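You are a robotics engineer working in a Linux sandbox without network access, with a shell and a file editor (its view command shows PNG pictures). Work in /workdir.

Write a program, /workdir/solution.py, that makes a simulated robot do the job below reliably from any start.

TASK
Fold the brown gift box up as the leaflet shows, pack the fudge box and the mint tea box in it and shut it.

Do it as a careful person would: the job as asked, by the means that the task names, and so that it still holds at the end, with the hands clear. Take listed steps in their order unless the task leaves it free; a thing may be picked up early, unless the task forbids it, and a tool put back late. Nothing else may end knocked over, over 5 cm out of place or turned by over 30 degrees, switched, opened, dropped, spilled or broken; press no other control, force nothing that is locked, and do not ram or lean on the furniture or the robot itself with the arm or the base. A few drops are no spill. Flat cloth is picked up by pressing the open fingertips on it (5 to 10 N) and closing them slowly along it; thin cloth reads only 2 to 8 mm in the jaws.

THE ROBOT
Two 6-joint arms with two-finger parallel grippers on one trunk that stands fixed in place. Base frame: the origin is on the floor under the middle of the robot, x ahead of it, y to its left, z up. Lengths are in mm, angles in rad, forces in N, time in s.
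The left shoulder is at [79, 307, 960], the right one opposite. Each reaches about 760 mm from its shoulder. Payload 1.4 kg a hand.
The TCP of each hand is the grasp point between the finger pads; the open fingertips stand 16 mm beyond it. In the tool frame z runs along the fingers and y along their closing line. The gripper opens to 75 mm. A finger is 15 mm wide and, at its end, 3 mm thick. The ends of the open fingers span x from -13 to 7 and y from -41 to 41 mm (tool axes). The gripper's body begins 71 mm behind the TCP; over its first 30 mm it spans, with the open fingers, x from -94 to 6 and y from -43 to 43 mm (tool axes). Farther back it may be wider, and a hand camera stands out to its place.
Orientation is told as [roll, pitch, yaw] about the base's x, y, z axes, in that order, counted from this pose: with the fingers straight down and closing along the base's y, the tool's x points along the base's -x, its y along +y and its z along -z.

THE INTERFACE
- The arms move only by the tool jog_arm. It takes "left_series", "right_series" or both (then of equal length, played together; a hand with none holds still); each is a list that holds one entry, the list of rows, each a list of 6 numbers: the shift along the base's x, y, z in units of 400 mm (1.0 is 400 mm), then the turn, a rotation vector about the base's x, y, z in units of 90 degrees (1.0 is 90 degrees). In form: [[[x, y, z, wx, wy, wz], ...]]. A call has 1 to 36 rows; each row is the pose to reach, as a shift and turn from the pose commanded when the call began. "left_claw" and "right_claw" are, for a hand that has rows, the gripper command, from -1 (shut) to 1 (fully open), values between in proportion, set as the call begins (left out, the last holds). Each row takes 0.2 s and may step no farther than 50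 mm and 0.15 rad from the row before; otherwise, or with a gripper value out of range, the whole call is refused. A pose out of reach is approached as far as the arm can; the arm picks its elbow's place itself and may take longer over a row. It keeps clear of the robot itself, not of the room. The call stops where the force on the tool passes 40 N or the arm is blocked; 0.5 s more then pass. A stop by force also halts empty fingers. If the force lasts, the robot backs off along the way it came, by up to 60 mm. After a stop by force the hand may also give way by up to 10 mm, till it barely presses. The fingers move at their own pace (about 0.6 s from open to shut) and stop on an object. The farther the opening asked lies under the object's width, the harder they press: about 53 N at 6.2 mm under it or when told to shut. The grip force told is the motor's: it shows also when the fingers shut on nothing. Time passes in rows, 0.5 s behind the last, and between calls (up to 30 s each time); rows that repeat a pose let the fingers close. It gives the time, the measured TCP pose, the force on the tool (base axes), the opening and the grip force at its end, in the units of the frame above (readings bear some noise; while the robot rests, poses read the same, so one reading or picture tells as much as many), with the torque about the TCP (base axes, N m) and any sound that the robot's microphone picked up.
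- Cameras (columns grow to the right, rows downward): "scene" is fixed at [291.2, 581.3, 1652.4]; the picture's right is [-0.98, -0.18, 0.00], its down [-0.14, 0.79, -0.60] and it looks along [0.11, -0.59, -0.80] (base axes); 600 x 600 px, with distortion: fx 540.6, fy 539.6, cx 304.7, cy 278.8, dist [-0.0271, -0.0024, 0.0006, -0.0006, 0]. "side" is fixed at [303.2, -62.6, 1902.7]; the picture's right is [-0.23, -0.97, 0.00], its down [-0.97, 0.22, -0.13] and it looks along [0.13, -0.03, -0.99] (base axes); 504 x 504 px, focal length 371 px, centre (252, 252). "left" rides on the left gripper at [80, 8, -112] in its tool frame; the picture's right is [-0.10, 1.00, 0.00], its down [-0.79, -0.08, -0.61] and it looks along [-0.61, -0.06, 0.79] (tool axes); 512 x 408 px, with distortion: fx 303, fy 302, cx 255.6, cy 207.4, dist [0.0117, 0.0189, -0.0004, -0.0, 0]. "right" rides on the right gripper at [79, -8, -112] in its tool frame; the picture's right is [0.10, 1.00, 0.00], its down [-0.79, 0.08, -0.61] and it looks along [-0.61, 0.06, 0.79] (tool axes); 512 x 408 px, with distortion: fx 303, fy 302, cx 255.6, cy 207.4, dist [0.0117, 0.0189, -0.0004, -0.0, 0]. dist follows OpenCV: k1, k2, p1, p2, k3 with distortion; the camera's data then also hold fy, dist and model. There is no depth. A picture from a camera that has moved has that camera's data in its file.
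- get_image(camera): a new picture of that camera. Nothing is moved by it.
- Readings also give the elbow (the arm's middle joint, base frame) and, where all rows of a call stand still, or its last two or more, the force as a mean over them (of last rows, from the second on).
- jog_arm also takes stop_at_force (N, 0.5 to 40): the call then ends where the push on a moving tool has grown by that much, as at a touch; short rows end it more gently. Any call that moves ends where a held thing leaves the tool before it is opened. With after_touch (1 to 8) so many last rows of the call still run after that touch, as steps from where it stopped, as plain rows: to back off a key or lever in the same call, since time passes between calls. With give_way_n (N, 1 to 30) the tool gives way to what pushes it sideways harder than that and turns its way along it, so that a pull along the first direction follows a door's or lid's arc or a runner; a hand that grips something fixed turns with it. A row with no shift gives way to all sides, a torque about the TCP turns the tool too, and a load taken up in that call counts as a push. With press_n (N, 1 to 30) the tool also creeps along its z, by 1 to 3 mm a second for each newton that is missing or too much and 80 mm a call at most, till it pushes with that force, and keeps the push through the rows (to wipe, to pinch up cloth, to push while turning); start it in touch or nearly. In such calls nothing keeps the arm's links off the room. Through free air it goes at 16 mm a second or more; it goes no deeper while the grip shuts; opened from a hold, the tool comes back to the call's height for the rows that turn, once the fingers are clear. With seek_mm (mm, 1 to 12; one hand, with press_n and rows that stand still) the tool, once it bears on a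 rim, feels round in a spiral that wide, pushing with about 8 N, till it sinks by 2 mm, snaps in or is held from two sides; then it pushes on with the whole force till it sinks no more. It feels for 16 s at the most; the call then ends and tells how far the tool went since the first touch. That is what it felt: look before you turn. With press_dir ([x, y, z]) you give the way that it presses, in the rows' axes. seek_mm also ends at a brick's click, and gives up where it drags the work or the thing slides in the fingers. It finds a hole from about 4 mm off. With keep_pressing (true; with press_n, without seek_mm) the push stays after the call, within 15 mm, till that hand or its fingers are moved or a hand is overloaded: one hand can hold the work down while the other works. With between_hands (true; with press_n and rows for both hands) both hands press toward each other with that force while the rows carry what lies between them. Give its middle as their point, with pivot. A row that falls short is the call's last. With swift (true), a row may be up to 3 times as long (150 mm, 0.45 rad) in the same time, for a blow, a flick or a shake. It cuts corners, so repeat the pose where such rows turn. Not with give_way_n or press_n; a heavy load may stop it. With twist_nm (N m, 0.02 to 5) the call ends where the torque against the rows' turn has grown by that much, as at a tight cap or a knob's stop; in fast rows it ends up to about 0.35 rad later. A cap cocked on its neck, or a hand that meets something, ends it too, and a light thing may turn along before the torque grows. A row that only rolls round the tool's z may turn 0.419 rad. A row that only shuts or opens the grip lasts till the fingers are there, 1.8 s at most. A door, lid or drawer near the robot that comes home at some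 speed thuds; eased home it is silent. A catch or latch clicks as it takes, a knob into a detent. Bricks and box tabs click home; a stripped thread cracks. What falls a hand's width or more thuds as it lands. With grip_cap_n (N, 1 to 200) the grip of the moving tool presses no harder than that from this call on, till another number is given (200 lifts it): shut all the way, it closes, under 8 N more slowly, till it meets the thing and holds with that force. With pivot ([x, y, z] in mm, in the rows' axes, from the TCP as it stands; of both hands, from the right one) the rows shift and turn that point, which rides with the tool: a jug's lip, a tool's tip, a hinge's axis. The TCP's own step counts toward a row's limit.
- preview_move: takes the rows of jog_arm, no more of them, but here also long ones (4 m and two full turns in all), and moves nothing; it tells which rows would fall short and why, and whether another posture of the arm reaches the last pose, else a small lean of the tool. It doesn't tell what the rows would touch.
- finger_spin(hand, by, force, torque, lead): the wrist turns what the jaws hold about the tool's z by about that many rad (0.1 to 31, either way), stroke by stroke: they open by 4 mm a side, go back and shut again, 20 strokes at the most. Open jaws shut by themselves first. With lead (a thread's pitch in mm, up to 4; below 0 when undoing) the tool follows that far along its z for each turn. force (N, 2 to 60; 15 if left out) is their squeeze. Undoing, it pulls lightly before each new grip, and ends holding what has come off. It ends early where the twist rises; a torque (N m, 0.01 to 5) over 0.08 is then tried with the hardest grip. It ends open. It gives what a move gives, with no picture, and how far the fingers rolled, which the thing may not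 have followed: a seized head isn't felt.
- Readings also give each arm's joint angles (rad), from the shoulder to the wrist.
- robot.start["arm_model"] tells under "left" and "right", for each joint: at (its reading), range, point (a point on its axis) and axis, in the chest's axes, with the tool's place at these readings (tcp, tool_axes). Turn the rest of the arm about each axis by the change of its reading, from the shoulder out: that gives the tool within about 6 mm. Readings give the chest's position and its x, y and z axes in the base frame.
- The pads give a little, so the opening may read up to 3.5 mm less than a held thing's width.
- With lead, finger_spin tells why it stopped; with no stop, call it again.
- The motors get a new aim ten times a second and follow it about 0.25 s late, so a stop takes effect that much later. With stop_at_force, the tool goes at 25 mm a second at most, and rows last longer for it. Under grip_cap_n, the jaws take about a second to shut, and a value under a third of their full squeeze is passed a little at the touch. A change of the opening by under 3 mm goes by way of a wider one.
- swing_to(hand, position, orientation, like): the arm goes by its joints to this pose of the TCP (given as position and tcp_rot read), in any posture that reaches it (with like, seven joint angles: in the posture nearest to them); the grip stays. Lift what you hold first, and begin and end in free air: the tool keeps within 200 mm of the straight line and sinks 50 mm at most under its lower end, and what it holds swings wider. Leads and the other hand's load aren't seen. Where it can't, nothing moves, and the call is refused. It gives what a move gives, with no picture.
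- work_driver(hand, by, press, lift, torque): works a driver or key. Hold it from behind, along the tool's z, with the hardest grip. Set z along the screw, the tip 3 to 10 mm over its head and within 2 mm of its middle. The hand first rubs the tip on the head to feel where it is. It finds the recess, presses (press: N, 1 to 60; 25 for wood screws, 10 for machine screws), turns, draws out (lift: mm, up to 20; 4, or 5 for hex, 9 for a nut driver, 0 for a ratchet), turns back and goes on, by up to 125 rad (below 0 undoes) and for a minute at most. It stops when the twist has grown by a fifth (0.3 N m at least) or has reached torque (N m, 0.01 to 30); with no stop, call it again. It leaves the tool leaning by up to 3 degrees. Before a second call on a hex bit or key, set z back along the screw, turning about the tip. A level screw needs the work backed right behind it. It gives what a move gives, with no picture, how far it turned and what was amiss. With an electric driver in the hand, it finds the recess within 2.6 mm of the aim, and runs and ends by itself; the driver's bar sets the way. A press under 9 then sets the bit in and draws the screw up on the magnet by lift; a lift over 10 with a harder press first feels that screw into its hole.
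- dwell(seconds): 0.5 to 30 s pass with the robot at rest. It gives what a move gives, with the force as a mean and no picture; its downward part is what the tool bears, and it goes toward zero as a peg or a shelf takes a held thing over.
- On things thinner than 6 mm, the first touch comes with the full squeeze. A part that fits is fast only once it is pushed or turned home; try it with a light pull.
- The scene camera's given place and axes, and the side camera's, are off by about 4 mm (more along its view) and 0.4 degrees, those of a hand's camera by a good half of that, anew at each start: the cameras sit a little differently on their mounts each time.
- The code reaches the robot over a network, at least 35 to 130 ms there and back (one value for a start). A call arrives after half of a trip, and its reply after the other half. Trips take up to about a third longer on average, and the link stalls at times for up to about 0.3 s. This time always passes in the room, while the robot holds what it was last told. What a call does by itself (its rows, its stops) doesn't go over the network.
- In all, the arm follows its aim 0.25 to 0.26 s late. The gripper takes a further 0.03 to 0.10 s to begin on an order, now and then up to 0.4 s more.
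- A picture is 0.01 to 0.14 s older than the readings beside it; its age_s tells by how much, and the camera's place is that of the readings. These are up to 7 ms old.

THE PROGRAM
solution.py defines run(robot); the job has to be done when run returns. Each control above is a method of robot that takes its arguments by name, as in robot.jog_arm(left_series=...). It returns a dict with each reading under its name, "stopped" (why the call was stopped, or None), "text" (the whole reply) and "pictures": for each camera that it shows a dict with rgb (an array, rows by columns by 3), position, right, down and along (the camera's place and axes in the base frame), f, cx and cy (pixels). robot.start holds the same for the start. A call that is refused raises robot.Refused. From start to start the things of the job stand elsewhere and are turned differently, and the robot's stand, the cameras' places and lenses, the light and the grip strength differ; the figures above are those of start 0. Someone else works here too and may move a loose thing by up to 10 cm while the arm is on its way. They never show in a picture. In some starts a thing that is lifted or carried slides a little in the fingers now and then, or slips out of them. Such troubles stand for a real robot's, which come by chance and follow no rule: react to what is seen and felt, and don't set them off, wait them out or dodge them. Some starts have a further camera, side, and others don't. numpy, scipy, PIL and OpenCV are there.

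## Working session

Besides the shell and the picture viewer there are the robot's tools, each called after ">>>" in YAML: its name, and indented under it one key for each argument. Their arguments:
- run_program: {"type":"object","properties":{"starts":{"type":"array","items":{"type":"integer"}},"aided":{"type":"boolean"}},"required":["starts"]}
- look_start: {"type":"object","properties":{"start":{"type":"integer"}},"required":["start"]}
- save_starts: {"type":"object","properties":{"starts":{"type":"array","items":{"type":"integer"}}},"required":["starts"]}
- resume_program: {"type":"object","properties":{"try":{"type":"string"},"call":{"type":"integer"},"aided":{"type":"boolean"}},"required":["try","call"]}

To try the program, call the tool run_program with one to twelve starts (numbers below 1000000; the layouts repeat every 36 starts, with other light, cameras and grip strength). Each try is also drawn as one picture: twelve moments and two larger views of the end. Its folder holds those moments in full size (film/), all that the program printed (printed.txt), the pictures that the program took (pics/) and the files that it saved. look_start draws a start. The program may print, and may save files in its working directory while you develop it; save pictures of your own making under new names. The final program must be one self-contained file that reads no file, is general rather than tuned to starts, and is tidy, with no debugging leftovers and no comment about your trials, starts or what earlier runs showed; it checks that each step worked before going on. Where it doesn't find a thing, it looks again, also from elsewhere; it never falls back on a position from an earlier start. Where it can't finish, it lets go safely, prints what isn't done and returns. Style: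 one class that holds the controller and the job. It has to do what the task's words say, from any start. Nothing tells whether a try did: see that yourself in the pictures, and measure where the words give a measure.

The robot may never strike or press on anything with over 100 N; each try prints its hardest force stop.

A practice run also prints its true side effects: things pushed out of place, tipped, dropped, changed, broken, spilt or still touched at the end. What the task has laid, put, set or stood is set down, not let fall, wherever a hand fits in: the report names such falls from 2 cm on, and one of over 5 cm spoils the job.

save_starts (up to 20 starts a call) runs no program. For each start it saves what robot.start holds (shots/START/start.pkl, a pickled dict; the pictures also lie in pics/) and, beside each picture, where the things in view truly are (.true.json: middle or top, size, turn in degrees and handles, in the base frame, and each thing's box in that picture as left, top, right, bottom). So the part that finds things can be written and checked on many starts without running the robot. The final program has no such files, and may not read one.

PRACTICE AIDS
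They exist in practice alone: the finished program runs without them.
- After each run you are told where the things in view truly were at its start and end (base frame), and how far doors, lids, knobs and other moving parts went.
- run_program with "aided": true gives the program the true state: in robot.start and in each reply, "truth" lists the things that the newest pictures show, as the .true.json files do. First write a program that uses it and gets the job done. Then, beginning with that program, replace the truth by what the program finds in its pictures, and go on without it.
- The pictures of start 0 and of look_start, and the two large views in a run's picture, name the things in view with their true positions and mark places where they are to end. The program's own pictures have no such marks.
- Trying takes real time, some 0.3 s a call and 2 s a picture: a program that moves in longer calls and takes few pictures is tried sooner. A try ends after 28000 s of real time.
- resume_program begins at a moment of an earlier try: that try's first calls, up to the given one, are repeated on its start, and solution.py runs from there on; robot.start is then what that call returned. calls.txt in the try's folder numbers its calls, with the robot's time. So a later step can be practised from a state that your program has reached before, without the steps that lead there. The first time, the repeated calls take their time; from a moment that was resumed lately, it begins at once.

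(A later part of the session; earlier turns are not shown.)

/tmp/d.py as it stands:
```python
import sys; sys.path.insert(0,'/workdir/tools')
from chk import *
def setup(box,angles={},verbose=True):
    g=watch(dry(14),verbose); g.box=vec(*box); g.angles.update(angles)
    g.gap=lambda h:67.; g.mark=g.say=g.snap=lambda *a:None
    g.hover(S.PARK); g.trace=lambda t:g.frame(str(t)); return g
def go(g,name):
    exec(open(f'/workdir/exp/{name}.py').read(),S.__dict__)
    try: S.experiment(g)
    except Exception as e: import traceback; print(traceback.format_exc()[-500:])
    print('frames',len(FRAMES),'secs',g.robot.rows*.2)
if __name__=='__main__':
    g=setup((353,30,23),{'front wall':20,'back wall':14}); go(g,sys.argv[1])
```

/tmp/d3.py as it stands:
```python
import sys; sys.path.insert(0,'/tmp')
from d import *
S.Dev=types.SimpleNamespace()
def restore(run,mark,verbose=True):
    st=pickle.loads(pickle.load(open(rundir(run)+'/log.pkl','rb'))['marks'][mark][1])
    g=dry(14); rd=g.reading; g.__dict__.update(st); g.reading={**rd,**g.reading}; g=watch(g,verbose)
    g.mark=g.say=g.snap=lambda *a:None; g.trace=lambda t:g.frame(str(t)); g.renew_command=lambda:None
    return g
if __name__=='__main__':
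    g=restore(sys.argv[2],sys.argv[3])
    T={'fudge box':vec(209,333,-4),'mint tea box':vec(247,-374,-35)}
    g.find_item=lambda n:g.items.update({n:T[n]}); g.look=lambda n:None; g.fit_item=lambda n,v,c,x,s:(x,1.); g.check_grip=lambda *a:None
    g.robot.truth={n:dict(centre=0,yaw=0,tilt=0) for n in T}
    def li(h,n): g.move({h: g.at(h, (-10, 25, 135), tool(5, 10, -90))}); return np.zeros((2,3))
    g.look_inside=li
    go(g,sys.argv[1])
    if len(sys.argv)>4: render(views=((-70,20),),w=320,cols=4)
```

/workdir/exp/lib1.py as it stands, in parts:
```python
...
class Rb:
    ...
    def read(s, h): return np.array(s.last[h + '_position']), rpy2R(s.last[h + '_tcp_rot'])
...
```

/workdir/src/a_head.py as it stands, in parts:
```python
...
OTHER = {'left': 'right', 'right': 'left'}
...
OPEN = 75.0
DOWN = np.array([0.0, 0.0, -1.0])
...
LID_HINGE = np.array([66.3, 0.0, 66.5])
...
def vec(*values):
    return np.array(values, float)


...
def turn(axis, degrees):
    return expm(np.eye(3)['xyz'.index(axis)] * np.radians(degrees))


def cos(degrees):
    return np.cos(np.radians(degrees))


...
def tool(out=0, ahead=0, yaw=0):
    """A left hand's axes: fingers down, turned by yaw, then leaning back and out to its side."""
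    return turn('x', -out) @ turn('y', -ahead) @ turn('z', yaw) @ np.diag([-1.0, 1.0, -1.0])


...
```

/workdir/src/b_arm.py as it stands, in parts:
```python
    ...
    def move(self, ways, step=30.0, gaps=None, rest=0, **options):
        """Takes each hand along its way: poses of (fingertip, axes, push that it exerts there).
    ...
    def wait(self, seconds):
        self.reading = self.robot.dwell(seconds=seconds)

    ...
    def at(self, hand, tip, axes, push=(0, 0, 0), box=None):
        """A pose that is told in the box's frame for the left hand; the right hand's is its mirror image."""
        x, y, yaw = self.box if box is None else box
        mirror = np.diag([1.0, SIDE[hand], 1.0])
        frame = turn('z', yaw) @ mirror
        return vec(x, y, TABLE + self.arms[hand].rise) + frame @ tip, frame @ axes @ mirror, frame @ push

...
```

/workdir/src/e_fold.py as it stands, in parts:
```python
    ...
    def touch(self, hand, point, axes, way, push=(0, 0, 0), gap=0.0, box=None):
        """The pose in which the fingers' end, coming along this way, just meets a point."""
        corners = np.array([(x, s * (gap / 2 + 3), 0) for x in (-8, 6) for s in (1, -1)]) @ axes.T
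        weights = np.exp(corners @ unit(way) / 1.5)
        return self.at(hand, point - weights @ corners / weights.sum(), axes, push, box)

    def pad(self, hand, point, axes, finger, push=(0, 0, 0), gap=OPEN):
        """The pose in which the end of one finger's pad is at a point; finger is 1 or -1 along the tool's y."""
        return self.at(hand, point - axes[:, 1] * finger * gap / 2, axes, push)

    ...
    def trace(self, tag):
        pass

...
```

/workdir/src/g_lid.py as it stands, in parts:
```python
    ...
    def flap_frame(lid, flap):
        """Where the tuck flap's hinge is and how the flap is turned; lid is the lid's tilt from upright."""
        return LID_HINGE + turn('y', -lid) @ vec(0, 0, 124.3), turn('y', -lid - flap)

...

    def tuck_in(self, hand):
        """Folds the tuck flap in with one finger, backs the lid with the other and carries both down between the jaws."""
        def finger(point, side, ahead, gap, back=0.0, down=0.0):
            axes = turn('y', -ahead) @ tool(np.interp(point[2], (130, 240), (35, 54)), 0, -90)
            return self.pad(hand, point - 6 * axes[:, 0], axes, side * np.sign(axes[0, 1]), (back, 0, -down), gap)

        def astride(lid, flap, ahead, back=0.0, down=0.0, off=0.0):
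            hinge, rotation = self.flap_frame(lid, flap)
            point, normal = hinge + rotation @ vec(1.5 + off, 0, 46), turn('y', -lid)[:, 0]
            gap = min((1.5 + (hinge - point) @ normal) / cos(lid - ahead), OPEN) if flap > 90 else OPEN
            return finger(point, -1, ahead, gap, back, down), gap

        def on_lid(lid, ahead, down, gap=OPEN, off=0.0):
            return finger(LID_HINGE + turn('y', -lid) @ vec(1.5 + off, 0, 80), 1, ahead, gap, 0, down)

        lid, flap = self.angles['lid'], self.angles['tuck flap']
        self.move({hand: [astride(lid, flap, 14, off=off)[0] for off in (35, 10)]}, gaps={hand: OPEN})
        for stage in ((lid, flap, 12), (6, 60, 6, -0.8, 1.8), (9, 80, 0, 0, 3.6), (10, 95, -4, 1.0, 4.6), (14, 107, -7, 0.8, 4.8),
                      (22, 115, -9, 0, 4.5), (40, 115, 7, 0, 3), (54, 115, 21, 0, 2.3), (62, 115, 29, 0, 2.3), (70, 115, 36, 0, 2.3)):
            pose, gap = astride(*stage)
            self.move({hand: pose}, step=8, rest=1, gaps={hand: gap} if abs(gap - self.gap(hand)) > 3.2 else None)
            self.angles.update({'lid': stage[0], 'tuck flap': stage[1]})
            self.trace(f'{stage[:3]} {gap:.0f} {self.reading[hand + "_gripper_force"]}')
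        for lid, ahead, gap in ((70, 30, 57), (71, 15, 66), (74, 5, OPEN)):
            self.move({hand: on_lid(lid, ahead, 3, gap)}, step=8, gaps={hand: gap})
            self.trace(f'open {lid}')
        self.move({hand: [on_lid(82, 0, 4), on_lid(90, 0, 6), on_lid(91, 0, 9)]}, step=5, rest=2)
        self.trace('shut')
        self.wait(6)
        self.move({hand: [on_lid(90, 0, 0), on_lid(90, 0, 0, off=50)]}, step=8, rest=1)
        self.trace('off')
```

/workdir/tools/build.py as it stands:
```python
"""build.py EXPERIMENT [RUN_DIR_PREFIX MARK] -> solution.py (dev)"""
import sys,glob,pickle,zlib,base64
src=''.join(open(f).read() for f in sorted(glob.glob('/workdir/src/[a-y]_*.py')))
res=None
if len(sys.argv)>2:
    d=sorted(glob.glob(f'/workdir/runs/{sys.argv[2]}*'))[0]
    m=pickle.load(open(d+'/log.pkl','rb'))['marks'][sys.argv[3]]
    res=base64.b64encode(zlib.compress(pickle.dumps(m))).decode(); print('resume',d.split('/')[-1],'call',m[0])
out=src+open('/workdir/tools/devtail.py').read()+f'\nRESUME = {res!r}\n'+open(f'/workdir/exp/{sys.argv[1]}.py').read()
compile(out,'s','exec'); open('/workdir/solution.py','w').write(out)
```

>>> resume_program:
  try: "047_start14"
  call: 432
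  aided: true

```text
start 14: the program ran to its end; ended at 773 s after 22 calls; force stops 0; side effects: none; picture: runs/054_start14/film.png
truly, at the start (base frame, mm): brown gift box middle [305.0, -44.0, 741.0], turned -75.0 degrees; fudge box middle [209.0, 333.0, 750.0], turned -4.0 degrees; brown gift box inside top [309.0, -43.0, 743.0], turned -75.0 degrees; mint tea box middle [247.0, -374.0, 750.0], turned 145.0 degrees; brown gift box left outer wall middle [268.0, 87.0, 741.0], turned to 0.0 degrees (shut 90.0, open 0.0); brown gift box left back ear middle [362.0, 105.0, 741.0], turned to 0.0 degrees (shut 90.0, open 0.0); brown gift box left wall top middle [259.0, 122.0, 741.0], turned to 0.0 degrees (shut 90.0, open 0.0); brown gift box left inner wall middle [249.0, 156.0, 741.0], turned to 0.0 degrees (shut 90.0, open 0.0); brown gift box back wall middle [398.0, -18.0, 741.0], turned to -0.0 degrees (shut 90.0, open 0.0); brown gift box left front ear middle [179.0, 55.0, 741.0], turned to -0.0 degrees (shut 90.0, open 0.0); brown gift box left lid wing middle [459.0, 119.0, 741.0], turned to 0.0 degrees (shut 90.0, open 0.0); brown gift box right front ear middle [247.0, -193.0, 741.0], turned to -0.0 degrees (shut 90.0, open 0.0); brown gift box right outer wall middle [341.0, -175.0, 741.0], turned to 0.0 degrees (shut 90.0, open 0.0); brown gift box right wall top middle [351.0, -210.0, 741.0], turned to 0.0 degrees (shut 90.0, open 0.0); brown gift box front wall middle [212.0, -70.0, 741.0], turned to 0.0 degrees (shut 90.0, open 0.0); brown gift box lid middle [489.0, 7.0, 741.0], turned to -0.0 degrees (shut 90.0, open 0.0)
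truly, at the end (base frame, mm): brown gift box middle [376.0, 70.0, 741.0], turned -92.0 degrees; fudge box middle [384.0, 117.0, 753.0], turned -2.0 degrees; brown gift box inside top [380.0, 70.0, 743.0], turned -92.0 degrees; mint tea box middle [385.0, 31.0, 753.0], turned 177.0 degrees; brown gift box left lid wing middle [395.0, 163.0, 853.0], turned to 86.4 degrees (shut 90.0, open 0.0); brown gift box left wall top middle [379.0, 170.0, 807.0], turned to 81.2 degrees (shut 90.0, open 0.0); brown gift box left outer wall middle [379.0, 173.0, 774.0], turned to 89.6 degrees (shut 90.0, open 0.0); brown gift box left inner wall middle [378.0, 166.0, 776.0], turned to 98.1 degrees (shut 90.0, open 0.0); box leaflet middle [629.0, -363.0, 873.0], turned -96.0 degrees; brown gift box tuck flap middle [360.0, 70.0, 913.0], turned to 76.8 degrees (shut 90.0, open 0.0); brown gift box lid middle [415.0, 69.0, 863.0], turned to 27.4 degrees (shut 90.0, open 0.0); brown gift box front wall middle [312.0, 72.0, 774.0], turned to 90.1 degrees (shut 90.0, open 0.0); brown gift box back wall middle [441.0, 68.0, 774.0], turned to 88.0 degrees (shut 90.0, open 0.0); brown gift box right lid wing middle [390.0, -23.0, 853.0], turned to 89.7 degrees (shut 90.0, open 0.0); brown gift box right wall top middle [372.0, -30.0, 807.0], turned to 79.0 degrees (shut 90.0, open 0.0); brown gift box right outer wall middle [372.0, -34.0, 774.0], turned to 89.7 degrees (shut 90.0, open 0.0)
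truly, parts that move: brown gift box left outer wall turns from 90 (shut) to 0 (open) degrees: 0 at the start, 0 to 89.6 on the way, 89.6 at the end; brown gift box left back ear turns from 90 (shut) to 0 (open) degrees: 0 at the start, 0 to 0 on the way, 0 at the end; brown gift box left wall top turns from 90 (shut) to 0 (open) degrees: 0 at the start, 0 to 81.6 on the way, 81.2 at the end; brown gift box left inner wall turns from 90 (shut) to 0 (open) degrees: 0 at the start, 0 to 98.1 on the way, 98.1 at the end; brown gift box back wall turns from 90 (shut) to 0 (open) degrees: -0 at the start, -0 to 91.2 on the way, 88 at the end; brown gift box left front ear turns from 90 (shut) to 0 (open) degrees: -0 at the start, -0 to -0 on the way, -0 at the end; brown gift box left lid wing turns from 90 (shut) to 0 (open) degrees: 0 at the start, 0 to 88.4 on the way, 86.4 at the end; brown gift box right front ear turns from 90 (shut) to 0 (open) degrees: -0 at the start, -0 to -0 on the way, -0 at the end
#434 (-1, 46, 12) 75 0.0 L[ 76  -4 238] e[3 0 1] a1 F[-1  0  2] g75.3 | bawa=88 frwa=90 Lliwi=87 Rliwi=90 tufl=50 box[414, -9, 741]-3/0
#435 (6, 60, 6) 75 0.0 L[ 48  -3 219] e[-1  1  1] a0 F[0 0 1] g75.2 | bawa=88 frwa=90 Lliwi=87 li=9 Rliwi=90 tufl=61 box[414, -9, 741]-3/0
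#436 (9, 80, 0) 75 0.1 L[ 37  -4 196] e[-1  1  0] a1 F[-3  1  3] g75.3 | bawa=91 frwa=90 Lliwi=87 li=16 Rliwi=90 tufl=74 box[414, -9, 741]-3/0
#437 (10, 95, -4) 49 1.0 L[ 22  -4 181] e[-2  0  0] a1 F[-3  2  3] g49.1 | bawa=91 frwa=90 Lliwi=87 li=8 Rliwi=90 tufl=102 box[414, -9, 741]-3/0
#438 (14, 107, -7) 49 0.8 L[ 21  -3 162] e[ 0  1 -3] a1 F[-5  1  3] g49.1 | bawa=91 frwa=90 Lliwi=87 li=10 Rliwi=90 tufl=120 box[414, -9, 741]-3/0
#439 (22, 115, -9) 51 1.6 L[ 18  -3 150] e[5 2 1] a1 F[-2  2  3] g49.1 | bawa=91 frwa=90 Lliwi=87 li=11 Rliwi=90 tufl=129 box[410, -9, 741]-3/0
#440 (40, 115, 7) 52 2.2 L[ -3  -3 129] e[6 2 2] a1 F[4 1 5] g49.3 | bawa=91 frwa=90 Lliwi=87 li=30 Rliwi=90 tufl=132 box[410, -9, 741]-3/0
#441 (54, 115, 21) 52 2.4 L[-16  -3 113] e[5 2 5] a1 F[1 1 5] g49.3 | bawa=91 frwa=90 Lliwi=88 li=44 Rliwi=90 tufl=132 box[410, -9, 741]-3/0
#442 (62, 115, 29) 52 2.4 L[-23  -3 100] e[3 2 5] a1 F[0 0 4] g49.6 | bawa=91 frwa=90 Lliwi=88 li=54 Rliwi=90 tufl=132 box[410, -9, 741]-3/0
#443 (70, 115, 36) 53 3.5 L[-23  -4  88] e[6 1 7] a2 F[0 1 4] g52.6 | bawa=91 frwa=90 Lliwi=88 li=60 Rliwi=90 tufl=131 box[411, -10, 741]-2/0
#444 open 70 L[-23  -5  94] e[12  0 10] a3 F[ 3 -1  0] g60.7 | bawa=91 frwa=90 Lliwi=88 li=54 Rliwi=90 tufl=122 box[410, -10, 741]-2/0
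#445 open 71 L[-17  -8 105] e[25 -3 16] a6 F[-1  2  6] g67.0 | bawa=91 frwa=90 Lliwi=87 li=39 Rliwi=90 tufl=115 box[407, -13, 741]-1/0
#446 open 74 L[-16  -9 110] e[31 -4 20] a8 F[-2  3 10] g75.1 | bawa=91 frwa=90 Lliwi=87 li=34 Rliwi=90 tufl=105 box[407, -13, 741]-1/0
#447 shut L[  5 -10 102] e[56 -5 32] a15 F[ 0  1 14] g75.2 | bawa=88 frwa=90 Lliwi=88 li=60 Rliwi=90 tufl=105 box[412, -14, 764]-1/21
#449 off L[-36  -5 122] e[15  0  0] a3 F[ 2  0 -1] g75.1 | bawa=88 frwa=90 Lliwi=87 li=27 Rliwi=90 tufl=105 box[376, -10, 741]-2/0
== tucked call 451 t=773 bawa=88 frwa=90 Lliwi=86 li=27 Rliwi=90 tufl=77 box[376, 70, 741]-2/0
```

```bash
cd /workdir && python3 - <<'E'
s=open('src/g_lid.py').read()
a=s.index('    def tuck_in(self')
s=s[:a]+'''    def tuck_in(self, hand):
        """Folds the tuck flap in with one finger, backs the lid with the other and carries both down between the jaws.

        The other hand then takes the lid over and presses it shut.
        """
        def astride(lid, flap, ahead, back=0.0, down=0.0, off=0.0):
            hinge, rotation = self.flap_frame(lid, flap)
            point, normal = hinge + rotation @ vec(1.5 + off, 22, 44), turn('y', -lid)[:, 0]
            axes = turn('y', -ahead) @ tool(np.interp(point[2], (130, 240), (40, 54)), 0, -90)
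            gap = min((1.5 + (hinge - point) @ normal) / cos(lid - ahead), OPEN) if flap > 90 else OPEN
            return self.pad(hand, point - 6 * axes[:, 0], axes, -1, (back, 0, -down), gap), gap

        def on_lid(lid, force=0.0, off=0.0):
            fold = turn('y', -lid)
            return self.touch(other, LID_HINGE + fold @ vec(1.5 + off, 55, 100), tool(46, -5, -90), -fold[:, 0], force * DOWN)

        other = OTHER[hand]
        lid, flap = self.angles['lid'], self.angles['tuck flap']
        self.move({hand: [self.at(hand, (30, 200, 265), tool(54, 14, -90))] + [astride(lid, flap, 14, off=off)[0] for off in (40, 10)]},
                  gaps={hand: OPEN})
        for stage in ((lid, flap, 12), (7, 60, 6, -0.8, 1.8), (11, 80, 0, 0, 3.6), (11, 95, -4, 0.8, 4.2), (12, 106, -7, 0.5, 4.2),
                      (22, 112, -9, -1, 4.3), (40, 112, 6, -0.8, 3.8), (54, 112, 20, -0.5, 3.2), (63, 112, 29, 0, 3.2), (70, 112, 34, 0, 3.2)):
            pose, gap = astride(*stage)
            self.move({hand: pose}, step=8, rest=1, gaps={hand: gap} if abs(gap - self.gap(hand)) > 3.2 else None)
            self.angles.update({'lid': stage[0], 'tuck flap': stage[1]})
            self.trace(f'{stage[:3]} {gap:.0f} {self.reading[hand + "_gripper_force"]}')
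        self.move({other: [self.at(other, (-15, 170, 180), tool(46, -5, -90)), on_lid(62, off=25), on_lid(62)]}, gaps={other: 0})
        self.move({other: [on_lid(68, 1), on_lid(75, 3.5)]}, step=6, rest=1)
        self.trace('taken')
        tip, axes, _ = pose
        self.move({hand: [(tip - back * axes[:, 2], axes, np.zeros(3)) for back in (0, 15, 70)]}, step=10, gaps={hand: gap + 6})
        self.trace('let go')
        self.move({other: [on_lid(82, 4.5), on_lid(90, 6), on_lid(91, 9)]}, step=5, rest=2)
        self.trace('shut')
        self.wait(6)
        self.move({other: [on_lid(90), on_lid(90, off=50)]}, step=8, rest=1)
        self.trace('off')
'''
open('src/g_lid.py','w').write(s)
E
python3 /tmp/d3.py l4 047 flap r; python3 tools/build.py l4 047 flap
```

```text
call 2 tuck_in<experiment : l.f-/tufl
call 3 tuck_in<experiment : l.f-/tufl
call 4 tuck_in<experiment : l.f-/tufl
call 5 tuck_in<experiment : l.f+/li, l.f+/tufl, l.f-/tufl
call 6 tuck_in<experiment : l.f+/li, l.f+/tufl, l.f-/tufl
call 7 tuck_in<experiment : l.f+/li, l.f+/tufl, l.f-/tufl
call 8 tuck_in<experiment : l.f+/li, l.f+/tufl
call 9 tuck_in<experiment : l.f+/li, l.f+/tufl
call 10 tuck_in<experiment : l.f+/li
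call 11 tuck_in<experiment : l.f+/li
call 13 tuck_in<experiment : arms 28 f+/f+/aim, r.f+/li, r.f-/li
call 14 tuck_in<experiment : arms 26 f+/f+/aim
call 15 tuck_in<experiment : r.f+/li, r.f-/li, r.f+/Rliwi, r.f-/Rliwi
call 16 tuck_in<experiment : r.f+/li, r.f+/Rliwi, r.f-/li, r.f-/Rliwi
frames 14 secs 46.900000000000006
resume 047_start14 call 432
```

```bash
cd /workdir && ls && cat src/g_lid.py && cat exp/l4.py
```

```text
exp
pics
runs
shots
solution.py
src
start0
tools
v

    # ------------------------------------------------------------------ the lid

    @staticmethod
    def flap_frame(lid, flap):
        """Where the tuck flap's hinge is and how the flap is turned; lid is the lid's tilt from upright."""
        return LID_HINGE + turn('y', -lid) @ vec(0, 0, 124.3), turn('y', -lid - flap)

    def flap_grip(self, hand, lid=-2.0, flap=0.0, press=0.0, pull=0.0, back=0.0):
        """The pose of a hand that grips the tuck flap, presses toward the lid's hinge and pulls the lid forward."""
        hinge, rotation = self.flap_frame(lid, flap)
        axes = rotation @ tool(55, 0, -90)
        return self.at(hand, hinge + rotation @ vec(0, 35, 24) - back * axes[:, 2], axes,
                       turn('y', -lid) @ vec(-pull, 0, -press))

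    def hold_lid(self, hand):
        """Grips the upright lid by its tuck flap and presses the box down through it."""
        self.move({hand: [self.at(hand, (20, 190, 240), tool(45, 20, -90)), self.flap_grip(hand, back=75)]}, gaps={hand: 60})
        self.move({hand: self.flap_grip(hand)}, step=15)
        self.grip({hand: 0}, rows=4)
        self.move({hand: self.flap_grip(hand, press=11)})
        self.trace('lid held')

    def fold_wing(self, hand):
        self.sweep(hand, vec(69, 92, 138), ((60, 60, 60), (25, 30, 35), (0, 0, 0)), 3.0, 143)
        self.angles[hand + ' lid wing'] = 85

    def crease_lid(self, hand):
        """Creases the tuck flap that this hand grips and then the lid, but only so far that both keep their spring."""
        most = next((total for total in range(92, 70, -2)
                     if self.solve(hand, *self.flap_grip(hand, 8, total - 5)[:2], self.arms[hand].aim) is not None), 70)
        self.move({hand: [self.flap_grip(hand, 0.08 * total, 0.92 * total, 5) for total in np.linspace(0, most, 6)]},
                  step=12, rest=2)
        self.trace(f'flap bent {most}')
        self.wait(5)
        self.move({hand: [self.flap_grip(hand, lid, most - 1.28 * lid, 4, pull) for lid, pull in ((18, 1.5), (28, 3), (37, 3.5))]},
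                  step=12, rest=1)
        self.trace('lid bent')
        self.wait(3)
        self.move({hand: self.flap_grip(hand, 15, 39)}, step=15)
        self.angles.update({'lid': 16, 'tuck flap': 40})
        self.let_go(hand)
        self.trace('creased')

    def tuck_in(self, hand):
        """Folds the tuck flap in with one finger, backs the lid with the other and carries both down between the jaws.

        The other hand then takes the lid over and presses it shut.
        """
        def astride(lid, flap, ahead, back=0.0, down=0.0, off=0.0):
            hinge, rotation = self.flap_frame(lid, flap)
            point, normal = hinge + rotation @ vec(1.5 + off, 22, 44), turn('y', -lid)[:, 0]
            axes = turn('y', -ahead) @ tool(np.interp(point[2], (130, 240), (40, 54)), 0, -90)
            gap = min((1.5 + (hinge - point) @ normal) / cos(lid - ahead), OPEN) if flap > 90 else OPEN
            return self.pad(hand, point - 6 * axes[:, 0], axes, -1, (back, 0, -down), gap), gap

        def on_lid(lid, force=0.0, off=0.0):
            fold = turn('y', -lid)
            return self.touch(other, LID_HINGE + fold @ vec(1.5 + off, 55, 100), tool(46, -5, -90), -fold[:, 0], force * DOWN)

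        other = OTHER[hand]
        lid, flap = self.angles['lid'], self.angles['tuck flap']
        self.move({hand: [self.at(hand, (30, 200, 265), tool(54, 14, -90))] + [astride(lid, flap, 14, off=off)[0] for off in (40, 10)]},
                  gaps={hand: OPEN})
        for stage in ((lid, flap, 12), (7, 60, 6, -0.8, 1.8), (11, 80, 0, 0, 3.6), (11, 95, -4, 0.8, 4.2), (12, 106, -7, 0.5, 4.2),
                      (22, 112, -9, -1, 4.3), (40, 112, 6, -0.8, 3.8), (54, 112, 20, -0.5, 3.2), (63, 112, 29, 0, 3.2), (70, 112, 34, 0, 3.2)):
            pose, gap = astride(*stage)
            self.move({hand: pose}, step=8, rest=1, gaps={hand: gap} if abs(gap - self.gap(hand)) > 3.2 else None)
            self.angles.update({'lid': stage[0], 'tuck flap': stage[1]})
            self.trace(f'{stage[:3]} {gap:.0f} {self.reading[hand + "_gripper_force"]}')
        self.move({other: [self.at(other, (-15, 170, 180), tool(46, -5, -90)), on_lid(62, off=25), on_lid(62)]}, gaps={other: 0})
        self.move({other: [on_lid(68, 1), on_lid(75, 3.5)]}, step=6, rest=1)
        self.trace('taken')
        tip, axes, _ = pose
        self.move({hand: [(tip - back * axes[:, 2], axes, np.zeros(3)) for back in (0, 15, 70)]}, step=10, gaps={hand: gap + 6})
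        self.trace('let go')
        self.move({other: [on_lid(82, 4.5), on_lid(90, 6), on_lid(91, 9)]}, step=5, rest=2)
        self.trace('shut')
        self.wait(6)
        self.move({other: [on_lid(90), on_lid(90, off=50)]}, step=8, rest=1)
        self.trace('off')
def experiment(g):
    Dev.only = 'lid|tuck|front wall|back wall'; Dev.fine = 0
    g.angles['lid'] = -1; g.angles['tuck flap'] = 46
    g.tuck_in('left')
    g.park()
    g.wait(10)
    g.mark('tucked')
    g.snap('left', 'right', 'scene')
```

>>> resume_program:
  try: "047_start14"
  call: 432
  aided: true

```text
start 14: the program ran to its end; ended at 775 s after 22 calls; force stops 0; side effects: none; picture: runs/055_start14/film.png
truly, at the start (base frame, mm): brown gift box middle [305.0, -44.0, 741.0], turned -75.0 degrees; fudge box middle [209.0, 333.0, 750.0], turned -4.0 degrees; brown gift box inside top [309.0, -43.0, 743.0], turned -75.0 degrees; mint tea box middle [247.0, -374.0, 750.0], turned 145.0 degrees; brown gift box left outer wall middle [268.0, 87.0, 741.0], turned to 0.0 degrees (shut 90.0, open 0.0); brown gift box left back ear middle [362.0, 105.0, 741.0], turned to 0.0 degrees (shut 90.0, open 0.0); brown gift box left wall top middle [259.0, 122.0, 741.0], turned to 0.0 degrees (shut 90.0, open 0.0); brown gift box left inner wall middle [249.0, 156.0, 741.0], turned to 0.0 degrees (shut 90.0, open 0.0); brown gift box back wall middle [398.0, -18.0, 741.0], turned to -0.0 degrees (shut 90.0, open 0.0); brown gift box left front ear middle [179.0, 55.0, 741.0], turned to -0.0 degrees (shut 90.0, open 0.0); brown gift box left lid wing middle [459.0, 119.0, 741.0], turned to 0.0 degrees (shut 90.0, open 0.0); brown gift box right front ear middle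 [247.0, -193.0, 741.0], turned to -0.0 degrees (shut 90.0, open 0.0); brown gift box right outer wall middle [341.0, -175.0, 741.0], turned to 0.0 degrees (shut 90.0, open 0.0); brown gift box right wall top middle [351.0, -210.0, 741.0], turned to 0.0 degrees (shut 90.0, open 0.0); brown gift box front wall middle [212.0, -70.0, 741.0], turned to 0.0 degrees (shut 90.0, open 0.0); brown gift box lid middle [489.0, 7.0, 741.0], turned to -0.0 degrees (shut 90.0, open 0.0)
truly, at the end (base frame, mm): brown gift box middle [414.0, -2.0, 741.0], turned -92.0 degrees; fudge box middle [423.0, 42.0, 753.0], turned -2.0 degrees; brown gift box inside top [418.0, -2.0, 743.0], turned -92.0 degrees; mint tea box middle [424.0, -41.0, 753.0], turned 176.0 degrees; box leaflet middle [629.0, -363.0, 873.0], turned -96.0 degrees; brown gift box right wall top middle [410.0, -102.0, 807.0], turned to 79.1 degrees (shut 90.0, open 0.0); brown gift box left wall top middle [418.0, 98.0, 807.0], turned to 81.3 degrees (shut 90.0, open 0.0); brown gift box right outer wall middle [410.0, -105.0, 774.0], turned to 89.7 degrees (shut 90.0, open 0.0); brown gift box left front ear middle [381.0, 100.0, 775.0], turned to 89.6 degrees (shut 90.0, open 0.0); brown gift box right front ear middle [373.0, -101.0, 775.0], turned to 89.6 degrees (shut 90.0, open 0.0); brown gift box left outer wall middle [419.0, 101.0, 774.0], turned to 89.6 degrees (shut 90.0, open 0.0); brown gift box right inner wall middle [411.0, -98.0, 776.0], turned to 100.1 degrees (shut 90.0, open 0.0); brown gift box right lid wing middle [411.0, -94.0, 780.0], turned to 90.0 degrees (shut 90.0, open 0.0); brown gift box left inner wall middle [418.0, 94.0, 776.0], turned to 98.0 degrees (shut 90.0, open 0.0);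 brown gift box left lid wing middle [418.0, 90.0, 780.0], turned to 89.1 degrees (shut 90.0, open 0.0); brown gift box lid middle [415.0, -2.0, 804.0], turned to 90.9 degrees (shut 90.0, open 0.0)
truly, parts that move: brown gift box left outer wall turns from 90 (shut) to 0 (open) degrees: 0 at the start, 0 to 89.6 on the way, 89.6 at the end; brown gift box left back ear turns from 90 (shut) to 0 (open) degrees: 0 at the start, 0 to 0 on the way, 0 at the end; brown gift box left wall top turns from 90 (shut) to 0 (open) degrees: 0 at the start, 0 to 81.6 on the way, 81.3 at the end; brown gift box left inner wall turns from 90 (shut) to 0 (open) degrees: 0 at the start, 0 to 98 on the way, 98 at the end; brown gift box back wall turns from 90 (shut) to 0 (open) degrees: -0 at the start, -0 to 91.2 on the way, 91.2 at the end; brown gift box left front ear turns from 90 (shut) to 0 (open) degrees: -0 at the start, -0 to 89.6 on the way, 89.6 at the end; brown gift box left lid wing turns from 90 (shut) to 0 (open) degrees: 0 at the start, 0 to 89.1 on the way, 89.1 at the end; brown gift box right front ear turns from 90 (shut) to 0 (open) degrees: -0 at the start, -0 to 89.6 on the way, 89.6 at the end
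#434 (-1, 46, 12) 75 0.0 L[ 76  18 237] e[2 0 1] a0 F[0 0 2] g75.3 | bawa=88 frwa=90 Lliwi=87 li=2 Rliwi=90 tufl=50 box[412, -3, 741]-1/0
#435 (7, 60, 6) 75 0.0 L[ 47  19 216] e[-1  1 -1] a1 F[2 0 1] g75.2 | bawa=89 frwa=90 Lliwi=87 li=10 Rliwi=90 tufl=62 box[412, -3, 741]-1/0
#436 (11, 80, 0) 75 0.1 L[ 32  20 193] e[-4  2 -1] a1 F[-3  1  3] g75.3 | bawa=91 frwa=90 Lliwi=87 li=14 Rliwi=90 tufl=80 box[412, -3, 741]-1/0
#437 (11, 95, -4) 47 1.1 L[ 20  17 178] e[-3 -1 -3] a1 F[-3  1  3] g47.2 | bawa=91 frwa=90 Lliwi=87 li=8 Rliwi=90 tufl=106 box[412, -3, 741]-1/0
#438 (12, 106, -7) 47 1.0 L[ 23  18 168] e[-1  0 -2] a1 F[-4  0  2] g47.2 | bawa=91 frwa=90 Lliwi=87 li=8 Rliwi=90 tufl=117 box[412, -3, 741]-1/0
#439 (22, 112, -9) 50 1.8 L[ 13  16 156] e[ 1 -1  4] a1 F[0 2 5] g47.3 | bawa=91 frwa=90 Lliwi=87 li=14 Rliwi=90 tufl=122 box[412, -3, 741]-1/0
#440 (40, 112, 6) 52 2.9 L[ -8  16 134] e[ 2 -1  4] a1 F[3 1 6] g51.8 | bawa=91 frwa=90 Lliwi=87 li=32 Rliwi=90 tufl=123 box[412, -3, 741]-1/0
#441 (54, 112, 20) 52 2.4 L[-28  17 109] e[-5 -1  0] a1 F[0 1 6] g51.8 | bawa=91 frwa=90 Lliwi=88 li=53 Rliwi=90 tufl=119 box[412, -3, 741]-1/0
#442 (63, 112, 29) 52 3.0 L[-35  17  93] e[-6  0 -2] a1 F[ 1 -1  2] g51.8 | bawa=91 frwa=90 Lliwi=88 li=65 Rliwi=90 tufl=117 box[412, -3, 741]-1/0
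#443 (70, 112, 34) 53 0.1 L[-38  17  80] e[-8  0 -3] a2 F[-3  2  8] g51.2 | bawa=91 frwa=90 Lliwi=89 li=74 Rliwi=90 tufl=115 box[412, -3, 741]-1/0
#445 taken L[-38  17  81] e[-8  0 -2] a2 F[-2  1  7] g51.2 R[-33  54  97] e[-4  4 -1] a2 F[-1  1  5] g0.0 | bawa=91 frwa=90 Lliwi=89 li=75 Rliwi=90 tufl=115 box[412, -4, 741]-1/0
#446 let go L[-59  61 130] e[ 2 -1  3] a1 F[ 2 -2  1] g59.3 R[-31  53  97] e[-3  2 -1] a1 F[0 1 3] g0.0 | bawa=91 frwa=86 Lliwi=89 li=74 Rliwi=90 tufl=99 box[415, -2, 741]-2/0
#447 shut L[-61  64 127] e[0 1 0] a0 F[ 2 -2  0] g59.3 R[-35  54  70] e[-1  3  0] a1 F[ 0  2 13] g0.0 | bawa=91 frwa=86 Lliwi=89 li=91 Rliwi=90 tufl=89 box[414, -2, 741]-2/0
#449 off L[-61  65 127] e[-1  2  0] a0 F[ 2 -2  0] g59.3 R[-34  53 120] e[ 0  2 -3] a0 F[ 0  1 -1] g0.0 | bawa=91 frwa=86 Lliwi=89 li=91 Rliwi=90 tufl=89 box[414, -2, 741]-2/0
== tucked call 451 t=774 bawa=91 frwa=86 Lliwi=89 li=91 Rliwi=90 tufl=89 box[414, -2, 741]-2/0
```

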